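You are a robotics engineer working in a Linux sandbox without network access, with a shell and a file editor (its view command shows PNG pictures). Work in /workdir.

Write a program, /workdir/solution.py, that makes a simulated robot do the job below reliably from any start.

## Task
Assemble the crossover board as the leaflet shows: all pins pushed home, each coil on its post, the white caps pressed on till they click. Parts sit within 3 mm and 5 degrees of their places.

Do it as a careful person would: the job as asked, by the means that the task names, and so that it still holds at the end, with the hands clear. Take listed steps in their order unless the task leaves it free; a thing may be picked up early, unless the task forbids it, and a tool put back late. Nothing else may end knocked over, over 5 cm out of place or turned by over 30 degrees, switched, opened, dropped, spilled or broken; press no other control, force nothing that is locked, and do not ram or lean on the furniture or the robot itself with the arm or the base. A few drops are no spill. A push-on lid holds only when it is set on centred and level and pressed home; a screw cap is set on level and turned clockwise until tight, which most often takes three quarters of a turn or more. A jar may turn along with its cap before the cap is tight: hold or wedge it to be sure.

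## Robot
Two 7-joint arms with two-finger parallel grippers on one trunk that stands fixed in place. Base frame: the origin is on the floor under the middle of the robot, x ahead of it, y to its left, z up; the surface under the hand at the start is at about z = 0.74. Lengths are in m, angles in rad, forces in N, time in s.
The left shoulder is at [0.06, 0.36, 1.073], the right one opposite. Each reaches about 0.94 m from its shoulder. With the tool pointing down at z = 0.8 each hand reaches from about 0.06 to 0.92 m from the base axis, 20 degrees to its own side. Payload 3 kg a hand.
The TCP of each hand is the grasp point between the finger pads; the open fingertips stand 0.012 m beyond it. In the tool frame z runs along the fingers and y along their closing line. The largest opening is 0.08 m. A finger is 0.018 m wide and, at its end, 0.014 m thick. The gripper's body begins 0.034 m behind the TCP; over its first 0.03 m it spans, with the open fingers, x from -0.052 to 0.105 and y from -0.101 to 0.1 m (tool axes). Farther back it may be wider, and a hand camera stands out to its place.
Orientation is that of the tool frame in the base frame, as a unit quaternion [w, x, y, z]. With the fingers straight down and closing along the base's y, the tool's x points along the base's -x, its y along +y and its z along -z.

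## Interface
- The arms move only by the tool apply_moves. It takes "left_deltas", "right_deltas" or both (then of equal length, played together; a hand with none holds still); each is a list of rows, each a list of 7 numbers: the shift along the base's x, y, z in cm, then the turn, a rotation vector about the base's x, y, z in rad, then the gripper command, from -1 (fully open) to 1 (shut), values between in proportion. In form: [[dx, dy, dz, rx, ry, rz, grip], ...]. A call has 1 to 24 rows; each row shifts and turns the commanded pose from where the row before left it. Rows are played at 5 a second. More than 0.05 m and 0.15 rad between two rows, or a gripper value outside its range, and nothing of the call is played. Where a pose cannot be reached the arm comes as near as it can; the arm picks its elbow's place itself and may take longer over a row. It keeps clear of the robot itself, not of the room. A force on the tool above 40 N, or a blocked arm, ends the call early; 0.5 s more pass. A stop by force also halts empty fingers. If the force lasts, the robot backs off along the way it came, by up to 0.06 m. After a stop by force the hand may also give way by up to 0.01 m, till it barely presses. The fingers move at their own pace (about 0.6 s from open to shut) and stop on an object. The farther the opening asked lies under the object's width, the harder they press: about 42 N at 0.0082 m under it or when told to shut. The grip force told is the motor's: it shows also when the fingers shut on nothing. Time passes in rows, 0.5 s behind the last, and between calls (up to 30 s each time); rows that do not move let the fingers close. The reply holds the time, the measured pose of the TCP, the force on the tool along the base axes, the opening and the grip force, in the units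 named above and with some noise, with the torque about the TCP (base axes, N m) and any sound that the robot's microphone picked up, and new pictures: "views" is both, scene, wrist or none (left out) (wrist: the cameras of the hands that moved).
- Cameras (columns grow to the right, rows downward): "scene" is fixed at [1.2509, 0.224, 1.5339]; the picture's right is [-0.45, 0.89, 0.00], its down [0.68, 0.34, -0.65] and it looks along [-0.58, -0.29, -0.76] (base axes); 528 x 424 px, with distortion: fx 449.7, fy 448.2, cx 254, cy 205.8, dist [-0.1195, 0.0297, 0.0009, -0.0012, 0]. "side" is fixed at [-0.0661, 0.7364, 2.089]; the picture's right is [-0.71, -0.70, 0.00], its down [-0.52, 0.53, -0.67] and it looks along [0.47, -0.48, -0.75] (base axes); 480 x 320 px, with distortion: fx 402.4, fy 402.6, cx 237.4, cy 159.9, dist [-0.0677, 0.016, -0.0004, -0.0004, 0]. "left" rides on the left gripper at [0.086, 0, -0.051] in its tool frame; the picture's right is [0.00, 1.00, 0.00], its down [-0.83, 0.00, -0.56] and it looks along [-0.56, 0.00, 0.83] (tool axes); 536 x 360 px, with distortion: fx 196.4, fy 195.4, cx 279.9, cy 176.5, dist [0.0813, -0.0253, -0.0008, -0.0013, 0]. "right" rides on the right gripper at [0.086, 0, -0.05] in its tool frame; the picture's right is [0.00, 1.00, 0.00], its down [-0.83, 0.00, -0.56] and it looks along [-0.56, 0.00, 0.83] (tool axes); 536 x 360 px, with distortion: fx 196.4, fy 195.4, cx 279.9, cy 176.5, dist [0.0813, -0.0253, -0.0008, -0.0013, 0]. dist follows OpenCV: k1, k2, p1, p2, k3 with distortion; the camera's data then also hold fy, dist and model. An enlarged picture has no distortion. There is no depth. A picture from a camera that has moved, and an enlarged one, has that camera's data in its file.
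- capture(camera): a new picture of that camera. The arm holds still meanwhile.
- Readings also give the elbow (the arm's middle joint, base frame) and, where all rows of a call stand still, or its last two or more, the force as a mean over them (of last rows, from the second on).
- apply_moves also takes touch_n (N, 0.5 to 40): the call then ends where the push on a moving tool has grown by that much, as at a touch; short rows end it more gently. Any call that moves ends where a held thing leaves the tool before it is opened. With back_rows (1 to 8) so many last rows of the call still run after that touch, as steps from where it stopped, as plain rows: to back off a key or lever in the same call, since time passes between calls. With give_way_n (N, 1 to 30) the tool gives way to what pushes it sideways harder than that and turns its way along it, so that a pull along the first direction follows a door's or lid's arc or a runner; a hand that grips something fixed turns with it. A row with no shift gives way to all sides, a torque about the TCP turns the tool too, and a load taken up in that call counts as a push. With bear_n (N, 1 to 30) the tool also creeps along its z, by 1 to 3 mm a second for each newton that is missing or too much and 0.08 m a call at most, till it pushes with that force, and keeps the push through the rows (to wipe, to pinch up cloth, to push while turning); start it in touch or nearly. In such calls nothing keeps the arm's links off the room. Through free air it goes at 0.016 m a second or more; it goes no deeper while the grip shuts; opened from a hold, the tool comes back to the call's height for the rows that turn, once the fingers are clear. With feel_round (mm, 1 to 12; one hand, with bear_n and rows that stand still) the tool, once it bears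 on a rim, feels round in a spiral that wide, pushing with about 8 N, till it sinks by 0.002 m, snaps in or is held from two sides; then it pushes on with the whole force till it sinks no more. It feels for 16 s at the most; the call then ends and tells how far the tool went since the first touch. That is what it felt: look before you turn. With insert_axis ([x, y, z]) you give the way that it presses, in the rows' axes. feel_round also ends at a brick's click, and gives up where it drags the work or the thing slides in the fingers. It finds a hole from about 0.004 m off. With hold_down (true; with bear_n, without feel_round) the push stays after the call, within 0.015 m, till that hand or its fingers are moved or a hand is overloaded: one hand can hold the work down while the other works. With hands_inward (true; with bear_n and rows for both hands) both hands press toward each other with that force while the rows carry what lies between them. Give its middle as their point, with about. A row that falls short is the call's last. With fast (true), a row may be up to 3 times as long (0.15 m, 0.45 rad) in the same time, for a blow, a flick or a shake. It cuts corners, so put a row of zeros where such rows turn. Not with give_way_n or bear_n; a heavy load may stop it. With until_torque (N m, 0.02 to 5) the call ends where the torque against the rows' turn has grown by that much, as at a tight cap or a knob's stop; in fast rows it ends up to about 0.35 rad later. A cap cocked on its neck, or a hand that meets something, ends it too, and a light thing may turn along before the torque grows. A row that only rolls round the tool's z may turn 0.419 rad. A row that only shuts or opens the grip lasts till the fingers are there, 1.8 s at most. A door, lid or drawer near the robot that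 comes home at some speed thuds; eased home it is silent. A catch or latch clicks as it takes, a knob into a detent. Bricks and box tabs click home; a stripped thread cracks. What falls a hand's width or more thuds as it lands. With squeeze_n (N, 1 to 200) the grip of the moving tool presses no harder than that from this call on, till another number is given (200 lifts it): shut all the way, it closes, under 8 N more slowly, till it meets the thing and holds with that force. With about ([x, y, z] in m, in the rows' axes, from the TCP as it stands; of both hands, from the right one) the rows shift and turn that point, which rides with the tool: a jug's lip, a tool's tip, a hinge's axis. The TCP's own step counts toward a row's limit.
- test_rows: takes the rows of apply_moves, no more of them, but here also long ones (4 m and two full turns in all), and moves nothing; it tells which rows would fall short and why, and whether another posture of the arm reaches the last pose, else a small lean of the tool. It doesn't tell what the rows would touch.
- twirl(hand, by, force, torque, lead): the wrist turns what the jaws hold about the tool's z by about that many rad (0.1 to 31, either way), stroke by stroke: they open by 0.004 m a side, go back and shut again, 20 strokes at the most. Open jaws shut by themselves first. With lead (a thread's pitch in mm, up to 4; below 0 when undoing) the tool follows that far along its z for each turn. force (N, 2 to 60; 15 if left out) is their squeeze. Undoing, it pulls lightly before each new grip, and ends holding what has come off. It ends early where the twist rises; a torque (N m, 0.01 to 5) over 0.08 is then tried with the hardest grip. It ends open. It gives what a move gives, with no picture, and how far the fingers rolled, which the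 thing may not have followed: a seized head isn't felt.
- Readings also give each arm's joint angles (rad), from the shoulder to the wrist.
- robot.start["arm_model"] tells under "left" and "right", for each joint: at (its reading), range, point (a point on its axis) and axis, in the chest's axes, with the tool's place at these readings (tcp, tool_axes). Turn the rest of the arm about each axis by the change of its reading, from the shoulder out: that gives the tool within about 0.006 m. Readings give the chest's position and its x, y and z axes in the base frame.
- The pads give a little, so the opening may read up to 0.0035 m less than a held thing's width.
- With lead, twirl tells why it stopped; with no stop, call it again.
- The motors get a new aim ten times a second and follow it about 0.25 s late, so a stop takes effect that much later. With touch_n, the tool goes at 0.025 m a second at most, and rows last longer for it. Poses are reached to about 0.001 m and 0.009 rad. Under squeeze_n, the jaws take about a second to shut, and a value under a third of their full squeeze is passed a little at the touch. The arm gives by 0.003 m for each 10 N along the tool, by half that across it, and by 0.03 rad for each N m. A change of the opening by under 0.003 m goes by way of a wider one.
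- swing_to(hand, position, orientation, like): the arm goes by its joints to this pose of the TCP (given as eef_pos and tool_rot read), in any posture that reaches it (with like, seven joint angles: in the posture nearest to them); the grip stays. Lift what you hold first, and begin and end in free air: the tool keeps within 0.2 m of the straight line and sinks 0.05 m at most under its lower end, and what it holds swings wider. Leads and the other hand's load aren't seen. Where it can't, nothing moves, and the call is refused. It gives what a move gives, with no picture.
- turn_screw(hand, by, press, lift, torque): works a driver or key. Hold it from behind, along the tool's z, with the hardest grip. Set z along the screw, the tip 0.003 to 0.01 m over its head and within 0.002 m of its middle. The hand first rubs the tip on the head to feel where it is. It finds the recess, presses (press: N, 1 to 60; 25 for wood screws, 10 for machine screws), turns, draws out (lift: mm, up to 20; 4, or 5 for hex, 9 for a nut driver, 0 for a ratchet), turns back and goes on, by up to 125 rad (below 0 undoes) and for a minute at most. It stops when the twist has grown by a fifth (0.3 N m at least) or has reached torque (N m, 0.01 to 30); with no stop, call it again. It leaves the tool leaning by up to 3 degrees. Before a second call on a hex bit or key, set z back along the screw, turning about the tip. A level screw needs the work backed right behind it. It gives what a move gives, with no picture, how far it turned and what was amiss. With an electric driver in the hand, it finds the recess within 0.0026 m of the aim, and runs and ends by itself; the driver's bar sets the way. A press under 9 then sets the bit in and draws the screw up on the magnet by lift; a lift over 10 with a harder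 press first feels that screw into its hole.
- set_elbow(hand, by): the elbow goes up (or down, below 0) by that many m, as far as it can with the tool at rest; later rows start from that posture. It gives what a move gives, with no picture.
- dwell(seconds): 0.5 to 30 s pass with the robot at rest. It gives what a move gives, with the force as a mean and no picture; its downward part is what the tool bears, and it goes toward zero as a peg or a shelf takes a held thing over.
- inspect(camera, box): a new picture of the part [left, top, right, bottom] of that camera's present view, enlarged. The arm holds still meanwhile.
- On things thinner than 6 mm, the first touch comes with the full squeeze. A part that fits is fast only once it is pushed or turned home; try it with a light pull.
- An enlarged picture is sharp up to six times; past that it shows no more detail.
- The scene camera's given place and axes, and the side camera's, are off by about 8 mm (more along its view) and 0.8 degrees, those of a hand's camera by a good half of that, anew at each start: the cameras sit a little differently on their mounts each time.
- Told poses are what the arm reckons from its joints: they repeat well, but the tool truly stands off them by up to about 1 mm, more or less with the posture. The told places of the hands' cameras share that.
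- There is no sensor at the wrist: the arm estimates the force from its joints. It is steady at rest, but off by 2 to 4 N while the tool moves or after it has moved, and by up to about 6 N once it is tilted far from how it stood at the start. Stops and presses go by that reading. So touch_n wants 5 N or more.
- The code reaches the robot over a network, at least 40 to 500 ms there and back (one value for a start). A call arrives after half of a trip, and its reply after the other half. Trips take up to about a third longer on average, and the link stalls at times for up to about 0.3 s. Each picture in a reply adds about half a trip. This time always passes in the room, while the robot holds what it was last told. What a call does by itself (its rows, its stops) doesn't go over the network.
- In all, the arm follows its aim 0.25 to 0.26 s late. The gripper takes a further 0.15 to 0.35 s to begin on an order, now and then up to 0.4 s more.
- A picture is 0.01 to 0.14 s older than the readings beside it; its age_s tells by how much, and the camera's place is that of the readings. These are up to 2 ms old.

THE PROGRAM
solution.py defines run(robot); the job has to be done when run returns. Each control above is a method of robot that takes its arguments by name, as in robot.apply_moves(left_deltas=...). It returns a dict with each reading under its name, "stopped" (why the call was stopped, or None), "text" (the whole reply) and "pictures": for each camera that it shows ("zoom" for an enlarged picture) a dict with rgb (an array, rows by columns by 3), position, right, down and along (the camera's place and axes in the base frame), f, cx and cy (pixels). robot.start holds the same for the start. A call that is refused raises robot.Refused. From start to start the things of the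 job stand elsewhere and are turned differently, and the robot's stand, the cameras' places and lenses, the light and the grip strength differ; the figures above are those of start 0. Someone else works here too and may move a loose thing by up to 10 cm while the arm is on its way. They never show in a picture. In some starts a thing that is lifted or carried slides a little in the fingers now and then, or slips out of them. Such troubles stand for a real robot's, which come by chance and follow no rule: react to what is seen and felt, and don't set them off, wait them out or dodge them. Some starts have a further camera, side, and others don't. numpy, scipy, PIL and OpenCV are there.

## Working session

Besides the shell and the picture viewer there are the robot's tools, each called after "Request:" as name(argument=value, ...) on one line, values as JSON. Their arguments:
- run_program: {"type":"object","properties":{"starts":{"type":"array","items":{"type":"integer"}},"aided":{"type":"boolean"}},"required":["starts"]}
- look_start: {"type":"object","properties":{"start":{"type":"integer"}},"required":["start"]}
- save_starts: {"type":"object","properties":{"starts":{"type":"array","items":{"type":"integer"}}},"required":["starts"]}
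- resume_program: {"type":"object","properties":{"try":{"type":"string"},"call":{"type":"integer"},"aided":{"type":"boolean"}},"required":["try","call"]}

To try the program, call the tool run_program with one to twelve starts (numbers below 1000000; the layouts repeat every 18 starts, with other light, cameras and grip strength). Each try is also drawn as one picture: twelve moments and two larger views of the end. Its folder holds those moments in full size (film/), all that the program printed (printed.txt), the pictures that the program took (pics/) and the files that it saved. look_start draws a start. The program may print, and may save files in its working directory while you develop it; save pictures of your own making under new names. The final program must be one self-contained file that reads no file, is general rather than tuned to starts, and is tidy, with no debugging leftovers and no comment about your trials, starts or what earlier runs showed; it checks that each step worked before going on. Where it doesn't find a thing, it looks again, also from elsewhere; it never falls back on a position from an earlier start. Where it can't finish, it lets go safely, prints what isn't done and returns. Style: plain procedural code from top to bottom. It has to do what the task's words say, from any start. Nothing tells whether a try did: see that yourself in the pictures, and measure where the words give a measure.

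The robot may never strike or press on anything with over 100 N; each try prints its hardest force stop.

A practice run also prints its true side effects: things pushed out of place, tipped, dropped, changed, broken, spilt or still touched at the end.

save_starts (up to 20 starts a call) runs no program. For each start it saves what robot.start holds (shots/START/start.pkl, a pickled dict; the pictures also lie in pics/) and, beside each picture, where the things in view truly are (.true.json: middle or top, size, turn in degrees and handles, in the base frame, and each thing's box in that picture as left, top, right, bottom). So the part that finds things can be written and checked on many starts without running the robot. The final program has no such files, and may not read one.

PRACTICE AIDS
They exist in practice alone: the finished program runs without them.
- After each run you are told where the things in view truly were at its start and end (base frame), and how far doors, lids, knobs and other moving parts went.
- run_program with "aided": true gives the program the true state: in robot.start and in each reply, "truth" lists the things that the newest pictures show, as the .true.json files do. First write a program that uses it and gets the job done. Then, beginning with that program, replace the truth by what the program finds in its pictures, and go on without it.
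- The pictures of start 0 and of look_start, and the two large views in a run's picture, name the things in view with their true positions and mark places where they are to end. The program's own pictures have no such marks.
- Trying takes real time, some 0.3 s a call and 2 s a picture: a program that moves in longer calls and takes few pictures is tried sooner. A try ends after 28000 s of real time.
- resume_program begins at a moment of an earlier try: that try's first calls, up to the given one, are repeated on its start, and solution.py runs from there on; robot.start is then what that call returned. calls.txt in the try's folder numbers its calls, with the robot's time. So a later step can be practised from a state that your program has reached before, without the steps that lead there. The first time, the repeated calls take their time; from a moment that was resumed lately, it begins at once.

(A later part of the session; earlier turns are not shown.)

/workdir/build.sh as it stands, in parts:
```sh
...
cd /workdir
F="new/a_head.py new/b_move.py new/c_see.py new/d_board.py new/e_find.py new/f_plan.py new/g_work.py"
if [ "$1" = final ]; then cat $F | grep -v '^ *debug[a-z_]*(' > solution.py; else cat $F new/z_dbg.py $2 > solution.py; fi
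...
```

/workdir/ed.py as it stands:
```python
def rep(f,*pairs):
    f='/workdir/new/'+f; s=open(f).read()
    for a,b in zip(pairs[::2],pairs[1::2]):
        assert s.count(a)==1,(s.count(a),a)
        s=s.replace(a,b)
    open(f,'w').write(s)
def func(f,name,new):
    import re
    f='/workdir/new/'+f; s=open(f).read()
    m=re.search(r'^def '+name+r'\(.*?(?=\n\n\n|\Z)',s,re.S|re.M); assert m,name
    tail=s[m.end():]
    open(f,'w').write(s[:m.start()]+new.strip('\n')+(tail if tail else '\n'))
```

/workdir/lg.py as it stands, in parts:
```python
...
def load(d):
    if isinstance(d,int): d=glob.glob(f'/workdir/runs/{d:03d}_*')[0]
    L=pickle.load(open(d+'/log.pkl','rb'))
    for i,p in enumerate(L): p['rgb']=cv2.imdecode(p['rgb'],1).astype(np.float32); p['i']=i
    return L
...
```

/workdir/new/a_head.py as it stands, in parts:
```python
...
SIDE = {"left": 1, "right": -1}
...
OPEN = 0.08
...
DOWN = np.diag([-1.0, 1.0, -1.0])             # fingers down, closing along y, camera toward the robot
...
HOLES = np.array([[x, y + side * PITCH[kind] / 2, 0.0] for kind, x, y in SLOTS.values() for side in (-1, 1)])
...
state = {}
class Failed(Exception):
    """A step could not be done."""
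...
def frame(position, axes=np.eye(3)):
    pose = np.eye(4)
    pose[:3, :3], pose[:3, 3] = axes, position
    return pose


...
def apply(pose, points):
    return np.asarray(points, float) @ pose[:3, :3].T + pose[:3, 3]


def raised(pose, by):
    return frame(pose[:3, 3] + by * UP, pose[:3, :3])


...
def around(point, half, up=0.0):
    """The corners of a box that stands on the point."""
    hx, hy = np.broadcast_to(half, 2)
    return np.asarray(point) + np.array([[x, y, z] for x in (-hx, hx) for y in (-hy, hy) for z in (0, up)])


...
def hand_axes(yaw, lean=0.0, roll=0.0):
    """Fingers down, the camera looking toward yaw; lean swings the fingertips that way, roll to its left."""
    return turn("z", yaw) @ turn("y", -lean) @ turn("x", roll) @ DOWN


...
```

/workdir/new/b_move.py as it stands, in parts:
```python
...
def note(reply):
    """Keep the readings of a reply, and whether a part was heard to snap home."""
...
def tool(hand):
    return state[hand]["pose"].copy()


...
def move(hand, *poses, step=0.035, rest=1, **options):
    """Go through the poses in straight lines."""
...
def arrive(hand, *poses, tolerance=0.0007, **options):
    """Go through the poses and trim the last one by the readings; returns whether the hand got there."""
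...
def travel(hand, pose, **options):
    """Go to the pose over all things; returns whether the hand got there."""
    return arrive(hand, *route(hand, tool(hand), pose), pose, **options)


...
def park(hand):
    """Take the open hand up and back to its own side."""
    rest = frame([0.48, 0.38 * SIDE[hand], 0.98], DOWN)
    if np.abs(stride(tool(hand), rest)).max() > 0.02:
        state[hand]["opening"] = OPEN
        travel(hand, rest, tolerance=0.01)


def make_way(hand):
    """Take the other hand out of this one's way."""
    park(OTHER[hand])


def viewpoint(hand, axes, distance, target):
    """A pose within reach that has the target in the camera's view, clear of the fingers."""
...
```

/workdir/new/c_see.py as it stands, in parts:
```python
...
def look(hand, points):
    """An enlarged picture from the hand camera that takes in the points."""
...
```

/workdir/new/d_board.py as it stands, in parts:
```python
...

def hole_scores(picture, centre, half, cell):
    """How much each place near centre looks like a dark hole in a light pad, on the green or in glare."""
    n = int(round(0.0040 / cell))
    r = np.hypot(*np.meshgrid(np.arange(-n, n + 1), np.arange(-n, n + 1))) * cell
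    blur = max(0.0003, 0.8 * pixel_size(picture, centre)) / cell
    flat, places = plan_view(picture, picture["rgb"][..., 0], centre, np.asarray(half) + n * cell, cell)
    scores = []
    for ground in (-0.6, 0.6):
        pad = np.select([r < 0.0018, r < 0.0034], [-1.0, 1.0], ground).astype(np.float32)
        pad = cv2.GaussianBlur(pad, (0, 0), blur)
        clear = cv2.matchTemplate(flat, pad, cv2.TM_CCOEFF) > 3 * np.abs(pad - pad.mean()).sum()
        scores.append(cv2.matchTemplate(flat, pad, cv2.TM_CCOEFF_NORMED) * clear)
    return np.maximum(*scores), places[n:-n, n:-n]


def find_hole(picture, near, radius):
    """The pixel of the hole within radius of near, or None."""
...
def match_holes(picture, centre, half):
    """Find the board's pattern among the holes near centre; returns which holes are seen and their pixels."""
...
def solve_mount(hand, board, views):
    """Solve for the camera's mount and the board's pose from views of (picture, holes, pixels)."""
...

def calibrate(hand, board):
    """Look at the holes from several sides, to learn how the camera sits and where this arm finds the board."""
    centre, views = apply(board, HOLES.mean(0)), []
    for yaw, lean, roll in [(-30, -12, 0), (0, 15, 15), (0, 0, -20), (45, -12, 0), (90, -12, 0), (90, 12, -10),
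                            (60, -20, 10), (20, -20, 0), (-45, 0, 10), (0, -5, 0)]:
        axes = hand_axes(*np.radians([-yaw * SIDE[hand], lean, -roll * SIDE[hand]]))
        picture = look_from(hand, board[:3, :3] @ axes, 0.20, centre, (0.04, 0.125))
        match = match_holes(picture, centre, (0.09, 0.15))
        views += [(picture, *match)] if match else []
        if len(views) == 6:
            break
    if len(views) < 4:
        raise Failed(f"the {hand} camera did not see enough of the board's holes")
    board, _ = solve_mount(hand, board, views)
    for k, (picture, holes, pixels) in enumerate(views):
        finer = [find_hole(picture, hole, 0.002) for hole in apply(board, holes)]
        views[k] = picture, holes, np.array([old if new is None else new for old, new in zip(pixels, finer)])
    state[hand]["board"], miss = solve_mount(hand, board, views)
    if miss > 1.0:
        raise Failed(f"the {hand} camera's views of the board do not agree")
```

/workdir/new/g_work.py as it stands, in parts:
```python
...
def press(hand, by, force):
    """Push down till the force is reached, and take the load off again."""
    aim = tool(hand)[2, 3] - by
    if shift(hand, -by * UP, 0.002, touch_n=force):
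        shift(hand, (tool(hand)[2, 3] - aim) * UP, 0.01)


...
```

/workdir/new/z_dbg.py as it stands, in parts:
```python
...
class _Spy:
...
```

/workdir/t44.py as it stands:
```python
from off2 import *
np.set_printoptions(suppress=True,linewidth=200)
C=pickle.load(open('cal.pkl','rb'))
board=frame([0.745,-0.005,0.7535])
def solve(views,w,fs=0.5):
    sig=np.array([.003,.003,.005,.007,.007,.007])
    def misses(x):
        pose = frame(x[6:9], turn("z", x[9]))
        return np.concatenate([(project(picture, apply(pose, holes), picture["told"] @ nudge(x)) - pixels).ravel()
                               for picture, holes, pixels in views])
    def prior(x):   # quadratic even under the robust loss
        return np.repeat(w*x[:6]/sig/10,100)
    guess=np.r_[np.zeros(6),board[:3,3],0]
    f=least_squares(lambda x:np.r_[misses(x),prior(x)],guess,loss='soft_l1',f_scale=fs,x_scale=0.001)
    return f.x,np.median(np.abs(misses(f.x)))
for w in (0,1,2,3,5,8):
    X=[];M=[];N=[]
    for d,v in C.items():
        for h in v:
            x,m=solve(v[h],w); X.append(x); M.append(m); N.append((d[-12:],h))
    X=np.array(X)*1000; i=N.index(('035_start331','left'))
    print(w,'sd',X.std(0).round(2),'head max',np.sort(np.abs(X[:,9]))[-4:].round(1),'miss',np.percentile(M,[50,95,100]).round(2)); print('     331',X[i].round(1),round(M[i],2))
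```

```bash
cd /workdir && cat build.sh && python - <<'E'
from ed import *
func('new/d_board.py','calibrate','''def calibrate(hand, board):
    """Look at the holes from several places, to learn how the camera sits and where this arm finds the board."""
    centre, views = apply(board, HOLES.mean(0)), []
    for yaw, lean, roll, outward in VIEWS:
        axes = board[:3, :3] @ hand_axes(*np.radians([-yaw * SIDE[hand], lean, -roll * SIDE[hand]]))
        travel(hand, viewpoint(hand, axes, 0.20, centre + outward * SIDE[hand] * board[:3, 1]), tolerance=0.01)
        picture = look(hand, around(centre, (0.04, 0.125)))
        match = match_holes(picture, centre, (0.09, 0.15))
        views += [(picture, *match)] if match else []
        if len(views) == 8:
            break
    if len(views) < 4:
        raise Failed(f"the {hand} camera did not see enough of the board's holes")
    board, _ = solve_mount(hand, board, views)
    for k, (picture, holes, pixels) in enumerate(views):
        finer = [find_hole(picture, hole, 0.002) for hole in apply(board, holes)]
        views[k] = picture, holes, np.array([old if new is None else new for old, new in zip(pixels, finer)])
    state[hand]["board"], miss = solve_mount(hand, board, views)
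    if miss > 1.5:
        raise Failed(f"the {hand} camera's views of the board do not agree")
''')
rep('new/d_board.py','''def hole_scores(''','''# The hand's yaw, lean and roll (degrees) for each view of the board, and how far to its own side the camera aims.
VIEWS = [(-30, -12, 0, 0.0), (0, 15, 15, 0.0), (0, 0, -20, 0.0), (0, -8, 0, 0.09), (20, -8, 0, -0.08),
         (45, -12, 0, 0.0), (90, -12, 0, 0.0), (90, 12, -10, 0.0), (60, -20, 10, -0.05), (20, -20, 0, 0.06),
         (-45, 0, 10, 0.0), (0, -5, 0, 0.0)]


def hole_scores(''')
E
head -20 new/d_board.py; ls *.py | tr '\n' ' '; cat sm.py
```

```text
#!/bin/bash
# build.sh [dbg|final] [extra test file]
cd /workdir
F="new/a_head.py new/b_move.py new/c_see.py new/d_board.py new/e_find.py new/f_plan.py new/g_work.py"
if [ "$1" = final ]; then cat $F | grep -v '^ *debug[a-z_]*(' > solution.py; else cat $F new/z_dbg.py $2 > solution.py; fi
python3 -c "import ast;ast.parse(open('solution.py').read())" && wc -l solution.py


# ---------------------------------------------------------------- the board and the cameras' mounts

def hole_scores(picture, centre, half, cell):
    """How much each place near centre looks like a dark hole in a light pad, on the green or in glare."""
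    n = int(round(0.0040 / cell))
    r = np.hypot(*np.meshgrid(np.arange(-n, n + 1), np.arange(-n, n + 1))) * cell
    blur = max(0.0003, 0.8 * pixel_size(picture, centre)) / cell
    flat, places = plan_view(picture, picture["rgb"][..., 0], centre, np.asarray(half) + n * cell, cell)
    scores = []
    for ground in (-0.6, 0.6):
        pad = np.select([r < 0.0018, r < 0.0034], [-1.0, 1.0], ground).astype(np.float32)
        pad = cv2.GaussianBlur(pad, (0, 0), blur)
        clear = cv2.matchTemplate(flat, pad, cv2.TM_CCOEFF) > 3 * np.abs(pad - pad.mean()).sum()
        scores.append(cv2.matchTemplate(flat, pad, cv2.TM_CCOEFF_NORMED) * clear)
    return np.maximum(*scores), places[n:-n, n:-n]


def find_hole(picture, near, radius):
dev.py ed.py final_021.py final_025.py final_035.py lg.py mkres.py mont.py off.py off2.py sh.py sm.py sol_dbg_013.py solution.py t1.py t10.py t11.py t12.py t13.py t14.py t15.py t16.py t17.py t18.py t19.py t2.py t20.py t21.py t22.py t23.py t24.py t25.py t26.py t27.py t28.py t29.py t3.py t30.py t31.py t32.py t33.py t34.py t35.py t36.py t37.py t38.py t39.py t4.py t40.py t41.py t42.py t43.py t44.py t5.py t6.py t7.py t8.py t9.py vw.py # sm.py RUN : one-line summaries of unusual events per start
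import sys,glob,re
for d in sorted(glob.glob(f'runs/{int(sys.argv[1]):03d}_start*'),key=lambda d:int(d.split('start')[1])):
    ev=[];step='';plans=0
    for l in open(d+'/trace.txt'):
        if l.startswith('   .'): continue
        n,_,l=l.strip().partition(' '); 
        if l.startswith('STEP'): step=l[5:].replace('cap on the ','cap-').replace(' coil',''); plans=0
        elif l.startswith('plan'):
            plans+=1
            w=l.split()
            if plans>1 or w[1]!='seat': ev.append(f'{step}:{w[1]}-{w[2]}{w[3][0]}')
        elif l.startswith('STOP'): ev.append(f'{step}:'+('LOST' if 'left the tool' in l else l[:70]))
        elif l.startswith('felt'):
            if 'True' not in l: ev.append(f'{step}:felt'+l.split('[')[1].split(']')[0].split()[2])
        elif l.startswith('hold'):
            v=[float(x) for x in l.split('[')[1].split(']')[0].split()]; q=float(re.search(r'q([\d.]+)',l).group(1))
            if abs(v[2])>2 or q<0.45: ev.append(f'{step}:slid{v[2]:.0f}(q{q})')
        elif l.startswith('near'):
            q=float(re.search(r'q([\d.]+)',l).group(1))
            if q<0.7: ev.append(f'{step}:near q{q} '+l.split()[1])
        elif l.startswith('examined'): ev.append(f'{step}:exam '+l.split()[1]+' '+re.search(r' q([\d.]+)',l).group(1)+' z'+l.split(' z [')[1].split(']')[0].split()[2])
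        elif l.startswith('DROP '): ev.append(f'{step}:DROP')
        elif l.startswith('FAILED'): ev.append(f'{step}:FAILED')
        elif l.startswith('test_rows'): ev.append('TR')
        elif l.startswith('CRASH'): ev.append('CRASH')
        elif l.startswith('END'): end=l
    s='';last=None
    for e in ev:
        a,_,b=e.partition(':')
        s+=(' '+b if a==last else ' '+a if not b else ' | '+e); last=a if b else last
    print(d.split('start')[1],end,s[:int(sys.argv[2]) if len(sys.argv)>2 else 420])Traceback (most recent call last):
  File "<stdin>", line 2, in <module>
  File "/workdir/ed.py", line 9, in func
    f='/workdir/new/'+f; s=open(f).read()
                           ~~~~^^^
FileNotFoundError: [Errno 2] No such file or directory: '/workdir/new/new/d_board.py'
```

```bash
cd /workdir && python - <<'E'
from ed import *
func('d_board.py','calibrate','''def calibrate(hand, board):
    """Look at the holes from several places, to learn how the camera sits and where this arm finds the board."""
    centre, views = apply(board, HOLES.mean(0)), []
    for yaw, lean, roll, outward in VIEWS:
        axes = board[:3, :3] @ hand_axes(*np.radians([-yaw * SIDE[hand], lean, -roll * SIDE[hand]]))
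        travel(hand, viewpoint(hand, axes, 0.20, centre + outward * SIDE[hand] * board[:3, 1]), tolerance=0.01)
        picture = look(hand, around(centre, (0.04, 0.125)))
        match = match_holes(picture, centre, (0.09, 0.15))
        views += [(picture, *match)] if match else []
        if len(views) == 8:
            break
    if len(views) < 4:
        raise Failed(f"the {hand} camera did not see enough of the board's holes")
    board, _ = solve_mount(hand, board, views)
    for k, (picture, holes, pixels) in enumerate(views):
        finer = [find_hole(picture, hole, 0.002) for hole in apply(board, holes)]
        views[k] = picture, holes, np.array([old if new is None else new for old, new in zip(pixels, finer)])
    state[hand]["board"], miss = solve_mount(hand, board, views)
    if miss > 1.5:
        raise Failed(f"the {hand} camera's views of the board do not agree")
''')
rep('d_board.py','''def hole_scores(''','''# The hand's yaw, lean and roll (degrees) for each view of the board, and how far to its own side the camera aims.
VIEWS = [(-30, -12, 0, 0.0), (0, 15, 15, 0.0), (0, 0, -20, 0.0), (0, -8, 0, 0.09), (20, -8, 0, -0.08),
         (45, -12, 0, 0.0), (90, -12, 0, 0.0), (90, 12, -10, 0.0), (60, -20, 10, -0.05), (20, -20, 0, 0.06),
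         (-45, 0, 10, 0.0), (0, -5, 0, 0.0)]


def hole_scores(''')
E
head -14 new/d_board.py; cat new/z_dbg.py | head -90; ls new
```

```text
# ---------------------------------------------------------------- the board and the cameras' mounts

# The hand's yaw, lean and roll (degrees) for each view of the board, and how far to its own side the camera aims.
VIEWS = [(-30, -12, 0, 0.0), (0, 15, 15, 0.0), (0, 0, -20, 0.0), (0, -8, 0, 0.09), (20, -8, 0, -0.08),
         (45, -12, 0, 0.0), (90, -12, 0, 0.0), (90, 12, -10, 0.0), (60, -20, 10, -0.05), (20, -20, 0, 0.06),
         (-45, 0, 10, 0.0), (0, -5, 0, 0.0)]


def hole_scores(picture, centre, half, cell):
    """How much each place near centre looks like a dark hole in a light pad, on the green or in glare."""
    n = int(round(0.0040 / cell))
    r = np.hypot(*np.meshgrid(np.arange(-n, n + 1), np.arange(-n, n + 1))) * cell


# ---- debugging hooks (not part of the final file)
import pickle as _pickle, time as _time, sys as _sys, traceback as _tb
_T0 = _time.time(); _LOG = []; _LINES = []; _N = [0]; _LAST = {}
np.set_printoptions(suppress=True, linewidth=200)
def debug(*a):
    _LINES.append(f"[{_N[0]}] " + " ".join(str(x) for x in a))
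class _Spy:
    def __init__(s, robot): s._r = robot; s.start = robot.start; s.Refused = robot.Refused
    def __getattr__(s, name):
        def call(**kw):
            reply = getattr(s._r, name)(**kw); _N[0] += 1; _LAST["reply"] = reply
            if name == "apply_moves":
                hand = "left" if "left_deltas" in kw else "right"
                extra = [l for l in reply["text"].split("\n") if not l.startswith(("left", "right", "chest", "time", "truth")) or "reach" in l]
                opts = {k: v for k, v in kw.items() if "deltas" not in k}
                _LINES.append(f"   . {_N[0]} t={reply['time']} w={_time.time()-_T0:.0f} {hand[0]} n={len(kw[hand+'_deltas'])} {opts or ''} {reply[hand+'_eef_pos']} F={reply[hand+'_contact_force']} gap={reply[hand+'_finger_gap']} elb={reply[hand+'_elbow'][1]:.2f} q6={reply[hand+'_joint angles'][5]:.2f} {' | '.join(extra)[:260]}")
                if reply["stopped"] and "touch_n" not in kw and "bear_n" not in kw: debug("STOP", reply["stopped"][:120])
                _LAST["time"] = reply["time"]
            if name == "set_elbow": _LINES.append(f"   . {_N[0]} t={reply['time']} ELBOW {kw['hand'][0]} {reply[kw['hand']+'_eef_pos']} {reply[kw['hand']+'_elbow']} {reply['stopped']}")
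            if name == "test_rows" and "every row" not in reply["text"]: debug("test_rows", reply["text"][:200])
            return reply
        return call
_look = look
def look(hand, points):
    picture = _look(hand, points)
    f = _sys._getframe(1); tag = f.f_code.co_name
    if tag == "look_from": tag = f.f_back.f_code.co_name
    p = dict(picture); p["rgb"] = cv2.imencode(".png", picture["rgb"].astype(np.uint8))[1]
    t = _LAST["reply"].get("truth"); t = (t["things"] if isinstance(t, dict) else t) or []
    keep = {k: v for k, v in state.items() if k in ("done", "block", "loose")}
    keep.update({h: {k: v for k, v in state[h].items() if k != "lens"} for h in SIDE})
    p.update(tag=tag, truth=t, call=_N[0], state=_pickle.dumps(keep), tool=tool(hand), gap=state[hand]["gap"], mount=state[hand]["mount"].copy(), board=state[hand].get("board"))
    _LOG.append(p); picture["truth"] = t; picture["i"] = len(_LOG) - 1; _LAST["picture"] = picture
    _LINES.append(f"   . {_N[0]} w={_time.time()-_T0:.0f} picture {len(_LOG)-1} {tag}")
    return picture
def _err(picture, kind, pose):
    c = apply(pose, [0, 0, (SIZE[kind][2] - (PIN if kind in PITCH else 0)) / 2])
    ts = [t for t in picture.get("truth") or [] if t["name"].replace("coil cap", "cap") == kind]
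    if not ts: return ""
    t = min(ts, key=lambda t: np.linalg.norm(t["centre"] - c))
    return f"err={np.round((c - t['centre']) * 1000, 1)} true yaw {t['yaw']} tilt {t['tilt']}"
def debug_things(picture, things):
    debug("seen", f"p{picture.get('i')}", "; ".join(f"{t['kind'][:6]} {t['pose'][0,3]:.3f} {t['pose'][1,3]:.3f} q{t['share']:.2f}{'' if t['sure'] else '?'}" for t in things))
def debug_examined(pictures, kind, pose, share):
    debug("examined", f"p{pictures[0].get('i')}", kind, np.round(middle(kind, pose), 4), "z", np.round(pose[:3, 2], 2), "x", np.round(pose[:3, 0], 2), f"q{share:.2f}", _err(pictures[-1], kind, pose))
def _yl(hand, p): return f"{np.round(p[:3, 3], 3)} tw{twist(hand, p):.2f} lean{np.degrees(np.arctan2(-p[2, 0], -p[2, 2])):.0f} roll{np.degrees(np.arcsin(p[2, 1])):.0f}"
def debug_plan(hand, thing, grip, goal, choices, aims, play):
    debug("plan", aims.__name__[:4] + ("" if play > 0.005 else "TIGHT"), "xyz"[np.abs(grip[:3, 1]).argmax()], hand, thing["kind"], _yl(hand, thing["pose"] @ grip), "->", _yl(hand, goal @ grip), f"tilt{np.degrees(tilt(goal)):.0f}", [round(float(c[0]), 1) for c in choices])
def debug_near(hand, kind, old, pose, share):
    debug("near", f"p{len(_LOG)-1}", np.round((pose - old)[:3, 3] * 1000, 1), f"{np.degrees(stride(old, pose)[5]):.1f}deg q{share:.2f}", _err(_LAST["picture"], kind, pose))
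def debug_hold(hand, kind, picture, pose, share):
    old = tool(hand) @ state[hand]["hold"]; s = stride(old, pose); Y = tool(hand)[:3, 1]
    debug("hold", f"p{picture.get('i')}", np.round(np.array([s[:3] @ np.cross(Y, UP), s[:3] @ Y, s[2]]) * 1000, 1), f"{np.degrees(s[3:] @ Y):.1f}deg q{share:.2f} gap{state[hand]['gap']}", _err(picture, kind, pose))
_run = run
def run(robot):
    try:
        _run(_Spy(robot))
    except Exception:
        debug("CRASH", _tb.format_exc()); print(_tb.format_exc()[-600:])
    finally:
        debug("END", _LAST.get("time"), len(state["done"]))
        _pickle.dump(_LOG, open("log.pkl", "wb")); open("trace.txt", "w").write("\n".join(_LINES) + "\n")
a_head.py
b_move.py
c_see.py
d_board.py
e_find.py
f_plan.py
g_work.py
x_drop.py
x_elb.py
x_res.py
z_dbg.py
```

```bash
cd /workdir && cat > new/x_cal.py <<'E'


def do_step(step):
    raise Failed("calibration only")
E
./build.sh dbg new/x_cal.py
```

```text
1546 solution.py
```

Request:
run_program(starts=[331,330,319,408,463,465,469,498], aided=true)

```text
start 331: the program ran to its end; ended at 102 s after 79 calls; force stops 0; side effects: none; picture: runs/036_start331/film.png
truly, at the start (base frame, m): large coil middle [0.853, 0.192, 0.751], turned -104.0 degrees; small coil middle [0.773, 0.322, 0.751], turned -86.0 degrees; medium coil middle [0.685, 0.216, 0.751], turned -93.0 degrees; white resistor middle [0.71, -0.277, 0.76], turned -67.0 degrees; green resistor middle [0.786, -0.328, 0.76], turned -67.0 degrees; white resistor middle [0.74, -0.347, 0.76], turned -67.0 degrees; red capacitor middle [0.848, -0.219, 0.768], turned -67.0 degrees; yellow capacitor middle [0.756, -0.258, 0.765], turned -67.0 degrees; blue capacitor middle [0.878, -0.289, 0.769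], turned -67.0 degrees; yellow capacitor middle [0.832, -0.308, 0.765], turned -67.0 degrees; orange connector middle [0.802, -0.238, 0.761], turned -67.0 degrees; coil cap middle [0.591, 0.09, 0.746], turned -86.0 degrees; coil cap middle [0.624, 0.237, 0.746], turned -79.0 degrees; coil cap middle [0.75, 0.177, 0.746], turned -64.0 degrees; crossover board middle [0.745, -0.005, 0.764], turned -90.0 degrees; kitting block middle [0.794, -0.283, 0.748], turned -67.0 degrees
truly, at the end (base frame, m): large coil middle [0.853, 0.192, 0.751], turned -104.0 degrees; small coil middle [0.773, 0.322, 0.751], turned -86.0 degrees; medium coil middle [0.685, 0.216, 0.751], turned -93.0 degrees; white resistor middle [0.71, -0.277, 0.76], turned -67.0 degrees; green resistor middle [0.786, -0.328, 0.76], turned -67.0 degrees; white resistor middle [0.74, -0.347, 0.76], turned -67.0 degrees; red capacitor middle [0.848, -0.219, 0.768], turned -67.0 degrees; yellow capacitor middle [0.756, -0.258, 0.765], turned -67.0 degrees; blue capacitor middle [0.878, -0.289, 0.769], turned -67.0 degrees; yellow capacitor middle [0.832, -0.308, 0.765], turned -67.0 degrees; orange connector middle [0.802, -0.238, 0.761], turned -67.0 degrees; coil cap middle [0.591, 0.09, 0.746], turned -86.0 degrees; coil cap middle [0.624, 0.237, 0.746], turned -79.0 degrees; coil cap middle [0.75, 0.177, 0.746], turned -64.0 degrees; kitting block middle [0.794, -0.283, 0.748], turned -67.0 degrees
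Stopped: calibration only. Not done: R1, R2, R3, C2, C4, J1, C3, C1, medium coil, small coil, large coil, cap on the medium coil, cap on the small coil, cap on the large coil.

start 330: the program ran to its end; ended at 95 s after 77 calls; force stops 0; side effects: none; picture: runs/036_start330/film.png
truly, at the start (base frame, m): large coil middle [0.877, 0.2, 0.751], turned -65.0 degrees; small coil middle [0.581, 0.182, 0.751], turned -90.0 degrees; medium coil middle [0.696, 0.185, 0.751], turned -107.0 degrees; white resistor middle [0.587, -0.233, 0.76], turned -96.0 degrees; green resistor middle [0.629, -0.314, 0.76], turned -96.0 degrees; white resistor middle [0.58, -0.309, 0.76], turned -96.0 degrees; red capacitor middle [0.736, -0.248, 0.768], turned -96.0 degrees; yellow capacitor middle [0.637, -0.238, 0.765], turned -96.0 degrees; blue capacitor middle [0.729, -0.324, 0.769], turned -96.0 degrees; yellow capacitor middle [0.679, -0.319, 0.765], turned -96.0 degrees; orange connector middle [0.686, -0.243, 0.761], turned -96.0 degrees; coil cap middle [0.607, 0.084, 0.746], turned -93.0 degrees; coil cap middle [0.682, 0.3, 0.746], turned -96.0 degrees; coil cap middle [0.769, 0.304, 0.746], turned -117.0 degrees; kitting block middle [0.658, -0.278, 0.748], turned -96.0 degrees; crossover board middle [0.745, -0.005, 0.764], turned -90.0 degrees
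truly, at the end (base frame, m): large coil middle [0.877, 0.2, 0.751], turned -65.0 degrees; small coil middle [0.581, 0.182, 0.751], turned -90.0 degrees; medium coil middle [0.696, 0.185, 0.751], turned -107.0 degrees; white resistor middle [0.587, -0.233, 0.76], turned -96.0 degrees; green resistor middle [0.629, -0.314, 0.76], turned -96.0 degrees; white resistor middle [0.58, -0.309, 0.76], turned -96.0 degrees; red capacitor middle [0.736, -0.248, 0.768], turned -96.0 degrees; yellow capacitor middle [0.637, -0.238, 0.765], turned -96.0 degrees; blue capacitor middle [0.729, -0.324, 0.769], turned -96.0 degrees; yellow capacitor middle [0.679, -0.319, 0.765], turned -96.0 degrees; orange connector middle [0.686, -0.243, 0.761], turned -96.0 degrees; coil cap middle [0.607, 0.084, 0.746], turned -93.0 degrees; coil cap middle [0.682, 0.3, 0.746], turned -96.0 degrees; coil cap middle [0.769, 0.304, 0.746], turned -117.0 degrees; kitting block middle [0.658, -0.278, 0.748], turned -96.0 degrees
Stopped: calibration only. Not done: R1, R2, R3, C2, C4, J1, C3, C1, medium coil, small coil, large coil, cap on the medium coil, cap on the small coil, cap on the large coil.

start 319: the program ran to its end; ended at 89 s after 76 calls; force stops 0; side effects: none; picture: runs/036_start319/film.png
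truly, at the start (base frame, m): large coil middle [0.823, 0.251, 0.751], turned -89.0 degrees; small coil middle [0.741, 0.328, 0.751], turned -63.0 degrees; medium coil middle [0.613, 0.147, 0.751], turned -124.0 degrees; white resistor middle [0.699, -0.275, 0.76], turned -91.0 degrees; green resistor middle [0.748, -0.351, 0.76], turned -91.0 degrees; white resistor middle [0.698, -0.351, 0.76], turned -91.0 degrees; red capacitor middle [0.849, -0.277, 0.768], turned -91.0 degrees; yellow capacitor middle [0.749, -0.275, 0.765], turned -91.0 degrees; blue capacitor middle [0.848, -0.353, 0.769], turned -91.0 degrees; yellow capacitor middle [0.798, -0.352, 0.765], turned -91.0 degrees; orange connector middle [0.799, -0.276, 0.761], turned -91.0 degrees; coil cap middle [0.682, 0.177, 0.746], turned -69.0 degrees; coil cap middle [0.72, 0.23, 0.746], turned -95.0 degrees; coil cap middle [0.668, 0.247, 0.746], turned -85.0 degrees; kitting block middle [0.773, -0.314, 0.748], turned -91.0 degrees; crossover board middle [0.745, -0.005, 0.764], turned -90.0 degrees
truly, at the end (base frame, m): large coil middle [0.823, 0.251, 0.751], turned -89.0 degrees; small coil middle [0.741, 0.328, 0.751], turned -63.0 degrees; medium coil middle [0.613, 0.147, 0.751], turned -124.0 degrees; white resistor middle [0.699, -0.275, 0.76], turned -91.0 degrees; green resistor middle [0.748, -0.351, 0.76], turned -91.0 degrees; white resistor middle [0.698, -0.351, 0.76], turned -91.0 degrees; red capacitor middle [0.849, -0.277, 0.768], turned -91.0 degrees; yellow capacitor middle [0.749, -0.275, 0.765], turned -91.0 degrees; blue capacitor middle [0.848, -0.353, 0.769], turned -91.0 degrees; yellow capacitor middle [0.798, -0.352, 0.765], turned -91.0 degrees; orange connector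 middle [0.799, -0.276, 0.761], turned -91.0 degrees; coil cap middle [0.682, 0.177, 0.746], turned -69.0 degrees; coil cap middle [0.72, 0.23, 0.746], turned -95.0 degrees; coil cap middle [0.668, 0.247, 0.746], turned -85.0 degrees; kitting block middle [0.773, -0.314, 0.748], turned -91.0 degrees
Stopped: calibration only. Not done: R1, R2, R3, C2, C4, J1, C3, C1, medium coil, small coil, large coil, cap on the medium coil, cap on the small coil, cap on the large coil.

start 408: the program ran to its end; ended at 95 s after 76 calls; force stops 0; side effects: none; picture: runs/036_start408/film.png
truly, at the start (base frame, m): large coil middle [0.814, 0.265, 0.751], turned -125.0 degrees; small coil middle [0.689, 0.337, 0.751], turned -79.0 degrees; medium coil middle [0.709, 0.225, 0.751], turned -90.0 degrees; white resistor middle [0.654, -0.236, 0.76], turned -90.0 degrees; green resistor middle [0.704, -0.312, 0.76], turned -90.0 degrees; white resistor middle [0.654, -0.312, 0.76], turned -90.0 degrees; red capacitor middle [0.804, -0.236, 0.768], turned -90.0 degrees; yellow capacitor middle [0.704, -0.236, 0.765], turned -90.0 degrees; blue capacitor middle [0.804, -0.312, 0.769], turned -90.0 degrees; yellow capacitor middle [0.754, -0.312, 0.765], turned -90.0 degrees; orange connector middle [0.754, -0.236, 0.761], turned -90.0 degrees; coil cap middle [0.594, 0.104, 0.746], turned -86.0 degrees; coil cap middle [0.648, 0.26, 0.746], turned -92.0 degrees; coil cap middle [0.648, 0.187, 0.746], turned -118.0 degrees; crossover board middle [0.745, -0.005, 0.764], turned -90.0 degrees; kitting block middle [0.729, -0.274, 0.748], turned -90.0 degrees
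truly, at the end (base frame, m): large coil middle [0.814, 0.265, 0.751], turned -125.0 degrees; small coil middle [0.689, 0.337, 0.751], turned -79.0 degrees; medium coil middle [0.709, 0.225, 0.751], turned -90.0 degrees; white resistor middle [0.654, -0.236, 0.76], turned -90.0 degrees; green resistor middle [0.704, -0.312, 0.76], turned -90.0 degrees; white resistor middle [0.654, -0.312, 0.76], turned -90.0 degrees; red capacitor middle [0.804, -0.236, 0.768], turned -90.0 degrees; yellow capacitor middle [0.704, -0.236, 0.765], turned -90.0 degrees; blue capacitor middle [0.804, -0.312, 0.769], turned -90.0 degrees; yellow capacitor middle [0.754, -0.312, 0.765], turned -90.0 degrees; orange connector middle [0.754, -0.236, 0.761], turned -90.0 degrees; coil cap middle [0.594, 0.104, 0.746], turned -86.0 degrees; coil cap middle [0.648, 0.26, 0.746], turned -92.0 degrees; coil cap middle [0.648, 0.187, 0.746], turned -118.0 degrees; kitting block middle [0.729, -0.274, 0.748], turned -90.0 degrees
Stopped: calibration only. Not done: R1, R2, R3, C2, C4, J1, C3, C1, medium coil, small coil, large coil, cap on the medium coil, cap on the small coil, cap on the large coil.

start 463: the program ran to its end; ended at 92 s after 76 calls; force stops 0; side effects: none; picture: runs/036_start463/film.png
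truly, at the start (base frame, m): large coil middle [0.823, 0.251, 0.751], turned -89.0 degrees; small coil middle [0.741, 0.328, 0.751], turned -63.0 degrees; medium coil middle [0.613, 0.147, 0.751], turned -124.0 degrees; white resistor middle [0.699, -0.275, 0.76], turned -91.0 degrees; green resistor middle [0.748, -0.351, 0.76], turned -91.0 degrees; white resistor middle [0.698, -0.351, 0.76], turned -91.0 degrees; red capacitor middle [0.849, -0.277, 0.768], turned -91.0 degrees; yellow capacitor middle [0.749, -0.275, 0.765], turned -91.0 degrees; blue capacitor middle [0.848, -0.353, 0.769], turned -91.0 degrees; yellow capacitor middle [0.798, -0.352, 0.765], turned -91.0 degrees; orange connector middle [0.799, -0.276, 0.761], turned -91.0 degrees; coil cap middle [0.682, 0.177, 0.746], turned -69.0 degrees; coil cap middle [0.72, 0.23, 0.746], turned -95.0 degrees; coil cap middle [0.668, 0.247, 0.746], turned -85.0 degrees; kitting block middle [0.773, -0.314, 0.748], turned -91.0 degrees; crossover board middle [0.745, -0.005, 0.764], turned -90.0 degrees
truly, at the end (base frame, m): large coil middle [0.823, 0.251, 0.751], turned -89.0 degrees; small coil middle [0.741, 0.328, 0.751], turned -63.0 degrees; medium coil middle [0.613, 0.147, 0.751], turned -124.0 degrees; white resistor middle [0.699, -0.275, 0.76], turned -91.0 degrees; green resistor middle [0.748, -0.351, 0.76], turned -91.0 degrees; white resistor middle [0.698, -0.351, 0.76], turned -91.0 degrees; red capacitor middle [0.849, -0.277, 0.768], turned -91.0 degrees; yellow capacitor middle [0.749, -0.275, 0.765], turned -91.0 degrees; blue capacitor middle [0.848, -0.353, 0.769], turned -91.0 degrees; yellow capacitor middle [0.798, -0.352, 0.765], turned -91.0 degrees; orange connector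 middle [0.799, -0.276, 0.761], turned -91.0 degrees; coil cap middle [0.682, 0.177, 0.746], turned -69.0 degrees; coil cap middle [0.72, 0.23, 0.746], turned -95.0 degrees; coil cap middle [0.668, 0.247, 0.746], turned -85.0 degrees; kitting block middle [0.773, -0.314, 0.748], turned -91.0 degrees
Stopped: calibration only. Not done: R1, R2, R3, C2, C4, J1, C3, C1, medium coil, small coil, large coil, cap on the medium coil, cap on the small coil, cap on the large coil.

start 465: the program ran to its end; ended at 87 s after 75 calls; force stops 0; side effects: none; picture: runs/036_start465/film.png
truly, at the start (base frame, m): large coil middle [0.853, 0.207, 0.751], turned -120.0 degrees; small coil middle [0.781, 0.349, 0.751], turned -56.0 degrees; medium coil middle [0.589, 0.084, 0.751], turned -64.0 degrees; white resistor middle [0.653, -0.265, 0.76], turned -98.0 degrees; green resistor middle [0.692, -0.347, 0.76], turned -98.0 degrees; white resistor middle [0.643, -0.34, 0.76], turned -98.0 degrees; red capacitor middle [0.802, -0.285, 0.768], turned -98.0 degrees; yellow capacitor middle [0.703, -0.272, 0.765], turned -98.0 degrees; blue capacitor middle [0.792, -0.361, 0.769], turned -98.0 degrees; yellow capacitor middle [0.742, -0.354, 0.765], turned -98.0 degrees; orange connector middle [0.752, -0.279, 0.761], turned -98.0 degrees; coil cap middle [0.684, 0.247, 0.746], turned -97.0 degrees; coil cap middle [0.594, 0.266, 0.746], turned -56.0 degrees; coil cap middle [0.753, 0.291, 0.746], turned -58.0 degrees; crossover board middle [0.745, -0.005, 0.764], turned -90.0 degrees; kitting block middle [0.722, -0.313, 0.748], turned -98.0 degrees
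truly, at the end (base frame, m): large coil middle [0.853, 0.207, 0.751], turned -120.0 degrees; small coil middle [0.781, 0.349, 0.751], turned -56.0 degrees; medium coil middle [0.589, 0.084, 0.751], turned -64.0 degrees; white resistor middle [0.653, -0.265, 0.76], turned -98.0 degrees; green resistor middle [0.692, -0.347, 0.76], turned -98.0 degrees; white resistor middle [0.643, -0.34, 0.76], turned -98.0 degrees; red capacitor middle [0.802, -0.285, 0.768], turned -98.0 degrees; yellow capacitor middle [0.703, -0.272, 0.765], turned -98.0 degrees; blue capacitor middle [0.792, -0.361, 0.769], turned -98.0 degrees; yellow capacitor middle [0.742, -0.354, 0.765], turned -98.0 degrees; orange connector middle [0.752, -0.279, 0.761], turned -98.0 degrees; coil cap middle [0.684, 0.247, 0.746], turned -97.0 degrees; coil cap middle [0.594, 0.266, 0.746], turned -56.0 degrees; coil cap middle [0.753, 0.291, 0.746], turned -58.0 degrees; kitting block middle [0.722, -0.313, 0.748], turned -98.0 degrees
Stopped: calibration only. Not done: R1, R2, R3, C2, C4, J1, C3, C1, medium coil, small coil, large coil, cap on the medium coil, cap on the small coil, cap on the large coil.

start 469: the program ran to its end; ended at 111 s after 77 calls; force stops 0; side effects: none; picture: runs/036_start469/film.png
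truly, at the start (base frame, m): large coil middle [0.88, 0.195, 0.751], turned -99.0 degrees; small coil middle [0.837, 0.28, 0.751], turned -68.0 degrees; medium coil middle [0.744, 0.221, 0.751], turned -120.0 degrees; white resistor middle [0.644, -0.275, 0.76], turned -82.0 degrees; green resistor middle [0.705, -0.343, 0.76], turned -82.0 degrees; white resistor middle [0.655, -0.35, 0.76], turned -82.0 degrees; red capacitor middle [0.793, -0.253, 0.768], turned -82.0 degrees; yellow capacitor middle [0.694, -0.268, 0.765], turned -82.0 degrees; blue capacitor middle [0.804, -0.329, 0.769], turned -82.0 degrees; yellow capacitor middle [0.754, -0.336, 0.765], turned -82.0 degrees; orange connector middle [0.743, -0.261, 0.761], turned -82.0 degrees; coil cap middle [0.599, 0.123, 0.746], turned -68.0 degrees; coil cap middle [0.751, 0.327, 0.746], turned -71.0 degrees; coil cap middle [0.596, 0.212, 0.746], turned -88.0 degrees; kitting block middle [0.724, -0.302, 0.748], turned -82.0 degrees; crossover board middle [0.745, -0.005, 0.764], turned -90.0 degrees
truly, at the end (base frame, m): large coil middle [0.88, 0.195, 0.751], turned -99.0 degrees; small coil middle [0.837, 0.28, 0.751], turned -68.0 degrees; medium coil middle [0.744, 0.221, 0.751], turned -120.0 degrees; white resistor middle [0.644, -0.275, 0.76], turned -82.0 degrees; green resistor middle [0.705, -0.343, 0.76], turned -82.0 degrees; white resistor middle [0.655, -0.35, 0.76], turned -82.0 degrees; red capacitor middle [0.793, -0.253, 0.768], turned -82.0 degrees; yellow capacitor middle [0.694, -0.268, 0.765], turned -82.0 degrees; blue capacitor middle [0.804, -0.329, 0.769], turned -82.0 degrees; yellow capacitor middle [0.754, -0.336, 0.765], turned -82.0 degrees; orange connector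 middle [0.743, -0.261, 0.761], turned -82.0 degrees; coil cap middle [0.599, 0.123, 0.746], turned -68.0 degrees; coil cap middle [0.751, 0.327, 0.746], turned -71.0 degrees; coil cap middle [0.596, 0.212, 0.746], turned -88.0 degrees; kitting block middle [0.724, -0.302, 0.748], turned -82.0 degrees
Stopped: calibration only. Not done: R1, R2, R3, C2, C4, J1, C3, C1, medium coil, small coil, large coil, cap on the medium coil, cap on the small coil, cap on the large coil.

start 498: the program ran to its end; ended at 102 s after 77 calls; force stops 0; side effects: none; picture: runs/036_start498/film.png
truly, at the start (base frame, m): large coil middle [0.814, 0.265, 0.751], turned -125.0 degrees; small coil middle [0.689, 0.337, 0.751], turned -79.0 degrees; medium coil middle [0.709, 0.226, 0.751], turned -90.0 degrees; white resistor middle [0.654, -0.236, 0.76], turned -90.0 degrees; green resistor middle [0.704, -0.312, 0.76], turned -90.0 degrees; white resistor middle [0.654, -0.312, 0.76], turned -90.0 degrees; red capacitor middle [0.804, -0.236, 0.768], turned -90.0 degrees; yellow capacitor middle [0.704, -0.236, 0.765], turned -90.0 degrees; blue capacitor middle [0.804, -0.312, 0.769], turned -90.0 degrees; yellow capacitor middle [0.754, -0.312, 0.765], turned -90.0 degrees; orange connector middle [0.754, -0.236, 0.761], turned -90.0 degrees; coil cap middle [0.594, 0.104, 0.746], turned -86.0 degrees; coil cap middle [0.648, 0.26, 0.746], turned -92.0 degrees; coil cap middle [0.648, 0.187, 0.746], turned -118.0 degrees; kitting block middle [0.729, -0.274, 0.748], turned -90.0 degrees; crossover board middle [0.745, -0.005, 0.764], turned -90.0 degrees
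truly, at the end (base frame, m): large coil middle [0.814, 0.265, 0.751], turned -125.0 degrees; small coil middle [0.689, 0.337, 0.751], turned -79.0 degrees; medium coil middle [0.709, 0.226, 0.751], turned -90.0 degrees; white resistor middle [0.654, -0.236, 0.76], turned -90.0 degrees; green resistor middle [0.704, -0.312, 0.76], turned -90.0 degrees; white resistor middle [0.654, -0.312, 0.76], turned -90.0 degrees; red capacitor middle [0.804, -0.236, 0.768], turned -90.0 degrees; yellow capacitor middle [0.704, -0.236, 0.765], turned -90.0 degrees; blue capacitor middle [0.804, -0.312, 0.769], turned -90.0 degrees; yellow capacitor middle [0.754, -0.312, 0.765], turned -90.0 degrees; orange connector middle [0.754, -0.236, 0.761], turned -90.0 degrees; coil cap middle [0.594, 0.104, 0.746], turned -86.0 degrees; coil cap middle [0.648, 0.26, 0.746], turned -92.0 degrees; coil cap middle [0.648, 0.187, 0.746], turned -118.0 degrees; kitting block middle [0.729, -0.274, 0.748], turned -90.0 degrees
Stopped: calibration only. Not done: R1, R2, R3, C2, C4, J1, C3, C1, medium coil, small coil, large coil, cap on the medium coil, cap on the small coil, cap on the large coil.
```

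```bash
cd /workdir && for d in runs/036_*; do echo $d; grep mount $d/trace.txt | sed -n '2p;4p' | cut -c1-200; done; cat > t45.py <<'E'
from t44 import *
E
grep -c ELBOW runs/036_*/trace.txt
```

```text
runs/036_start319
[31] mount left [16, 16, 16, 16, 16, 16, 15, 14] [  7.77  -3.07  -3.44  -1.84   0.24   4.99 744.79  -2.96 753.09   1.23] 0.16
[71] mount right [16, 16, 16, 16, 16, 16, 14, 14] [ -0.38  -2.15  15.05   1.8   10.2    0.43 745.03  -3.72 753.93   2.45] 0.14
runs/036_start330
[32] mount left [16, 16, 16, 16, 16, 16, 16, 15] [ -0.84  -4.39  -0.82   5.99   4.14   6.94 743.43  -3.51 753.03  -0.32] 0.17
[72] mount right [16, 16, 16, 16, 16, 16, 15, 14] [  0.68   3.22  -1.32   2.43  -1.12  -1.72 745.78  -3.53 754.21  -0.23] 0.16
runs/036_start331
[33] mount left [16, 16, 16, 16, 16, 16, 15, 15] [  0.72   2.61   1.61   2.33 -10.84   9.1  742.69  -4.55 753.75  -4.06] 0.47
[74] mount right [16, 16, 16, 16, 16, 16, 15, 14] [  2.62   2.04   4.04   0.59  -0.95  -2.74 745.74  -5.13 753.    -0.58] 0.22
runs/036_start408
[32] mount left [16, 16, 16, 16, 16, 16, 14, 13] [  2.03   3.53   8.96  -0.76  -3.1    1.05 743.96  -2.82 752.36   0.11] 0.18
[71] mount right [16, 16, 16, 16, 16, 16, 16, 15] [  1.61  -2.03  -4.82   2.06   4.73  -6.25 745.55  -5.64 753.33  -2.16] 0.14
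runs/036_start463
[31] mount left [16, 16, 16, 16, 16, 16, 16, 15] [ -1.05  -5.51  -1.57  -6.91  -0.89   5.3  742.34  -4.4  753.02  -2.13] 0.11
[71] mount right [16, 16, 16, 16, 16, 16, 15, 14] [  3.79  -2.04   4.2   -7.08   0.06  -0.54 745.02  -3.52 753.76   1.29] 0.13
runs/036_start465
[31] mount left [16, 16, 16, 16, 16, 16, 15, 13] [ -3.95   0.54   3.46  -8.33  -0.92  -2.29 743.32  -3.65 752.51  -2.46] 0.16
[70] mount right [16, 16, 16, 16, 16, 16, 16, 15] [  2.05   0.33  -1.59  -0.97   2.69  -5.52 744.71  -4.46 753.41  -2.16] 0.13
runs/036_start469
[32] mount left [16, 16, 16, 16, 16, 16, 15, 14] [  1.01  -1.38   5.97   0.67   1.27   6.83 746.05  -3.94 753.51   0.33] 0.15
[72] mount right [16, 16, 16, 16, 16, 16, 16, 15] [ -1.59  -0.91   1.71   3.13  -0.79   3.93 743.69  -3.91 753.56  -1.07] 0.12
runs/036_start498
[32] mount left [16, 16, 16, 16, 16, 16, 16, 15] [ -2.11  -3.94   2.88   1.71   4.77   4.14 744.9   -2.88 753.39   0.08] 0.16
[72] mount right [16, 16, 16, 16, 16, 16, 16, 15] [  1.2   -3.69   0.89   0.36  -4.09   1.25 744.98  -4.17 753.78   0.41] 0.12
runs/036_start319/trace.txt:2
runs/036_start330/trace.txt:4
runs/036_start331/trace.txt:4
runs/036_start408/trace.txt:2
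runs/036_start463/trace.txt:3
runs/036_start465/trace.txt:2
runs/036_start469/trace.txt:2
runs/036_start498/trace.txt:3
```

```bash
cd /workdir && cat > t46.py <<'E'
import glob,pickle,re,numpy as np,collections
# final heights of seated parts by how the snap came
rows=collections.defaultdict(list)
for d in sorted(glob.glob('runs/034_*')+glob.glob('runs/023_*')+glob.glob('runs/018_*')+glob.glob('runs/017_*')):
    try: L=pickle.load(open(d+'/log.pkl','rb'))
    except Exception: continue
    step=None;how={}
    for l in open(d+'/trace.txt'):
        if l.startswith('   .'): continue
        w=l.split()
        if len(w)<2: continue
        if w[1]=='STEP': step=' '.join(w[2:])
        if w[1] in('touch','felt','pressed') and w[-1]=='True' and step not in how: how[step]=w[1]
    last={}
    for p in L:
        for t in p['truth']:
            c=np.array(t['centre'])
            if abs(c[1])<0.13 and 0.66<c[0]<0.83: last[(t['name'],round(c[1]/0.04))]=c
    S={"R1":("white resistor",2),"R2":("green resistor",0),"R3":("white resistor",-2),"C2":("yellow capacitor",1),"C4":("yellow capacitor",-1),"C3":("blue capacitor",0),"C1":("red capacitor",2),"J1":("orange connector",-3),"cap on the medium coil":("coil cap",-2),"cap on the small coil":("coil cap",0)}
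    for s,k in S.items():
        if k in last and s in how: rows[(k[0],how[s])].append(last[k][2])
for k,v in sorted(rows.items()): print(k,len(v),np.percentile(v,[0,50,90,100]).round(4))
E
python t46.py
```

```text
('blue capacitor', 'felt') 37 [0.766 0.767 0.767 0.767]
('blue capacitor', 'pressed') 10 [0.766 0.767 0.767 0.767]
('coil cap', 'felt') 19 [0.782 0.782 0.782 0.782]
('coil cap', 'pressed') 68 [0.782 0.782 0.782 0.782]
('coil cap', 'touch') 6 [0.782 0.782 0.782 0.782]
('green resistor', 'felt') 20 [0.757 0.758 0.758 0.758]
('green resistor', 'pressed') 28 [0.757 0.758 0.758 0.759]
('orange connector', 'felt') 19 [0.758 0.759 0.759 0.759]
('orange connector', 'pressed') 28 [0.758 0.759 0.759 0.759]
('red capacitor', 'felt') 21 [0.765 0.766 0.766 0.766]
('red capacitor', 'pressed') 27 [0.765 0.766 0.766 0.766]
('white resistor', 'felt') 63 [0.757 0.758 0.758 0.758]
('white resistor', 'pressed') 33 [0.757 0.758 0.758 0.758]
('yellow capacitor', 'felt') 34 [0.762 0.762 0.762 0.766]
('yellow capacitor', 'pressed') 62 [0.762 0.762 0.762 0.765]
```

```bash
cd /workdir && tail -2 runs/035_start334/calls.txt && cat > new/x_press.py <<'E'


def run(robot):
    robot = _Spy(robot)
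    state.clear()
    state.update(robot=robot, left={}, right={}, done=[], loose=[], snapped=False)
    note(robot.start)
    for hand in SIDE:
        state[hand].update(aim=tool(hand)[:3, :3], opening=OPEN, mount=np.zeros(6), load=np.zeros((0, 3)))
    for hand, x, y, z in [("left", 0.690, 0.093, 0.7853), ("left", 0.737, 0.085, 0.7693), ("right", 0.737, -0.005, 0.7693), ("right", 0.737, -0.095, 0.7693)]:
        make_way(hand)
        state[hand]["opening"] = 0.001
        top = frame([x, y, z + 0.012], DOWN)
        travel(hand, raised(top, 0.06))
        arrive(hand, raised(top, 0.004), step=0.005, touch_n=8)
        press(hand, 0.015, 25)
        move(hand, raised(top, 0.08))
    for hand in SIDE:
        park(hand)
    print("\n".join(l[:170] for l in _LINES if "touch_n': 25" in l))
E
./build.sh dbg new/x_press.py
```

```text
402 577.0 s apply_moves
403 577.9 s set_elbow
1562 solution.py
```

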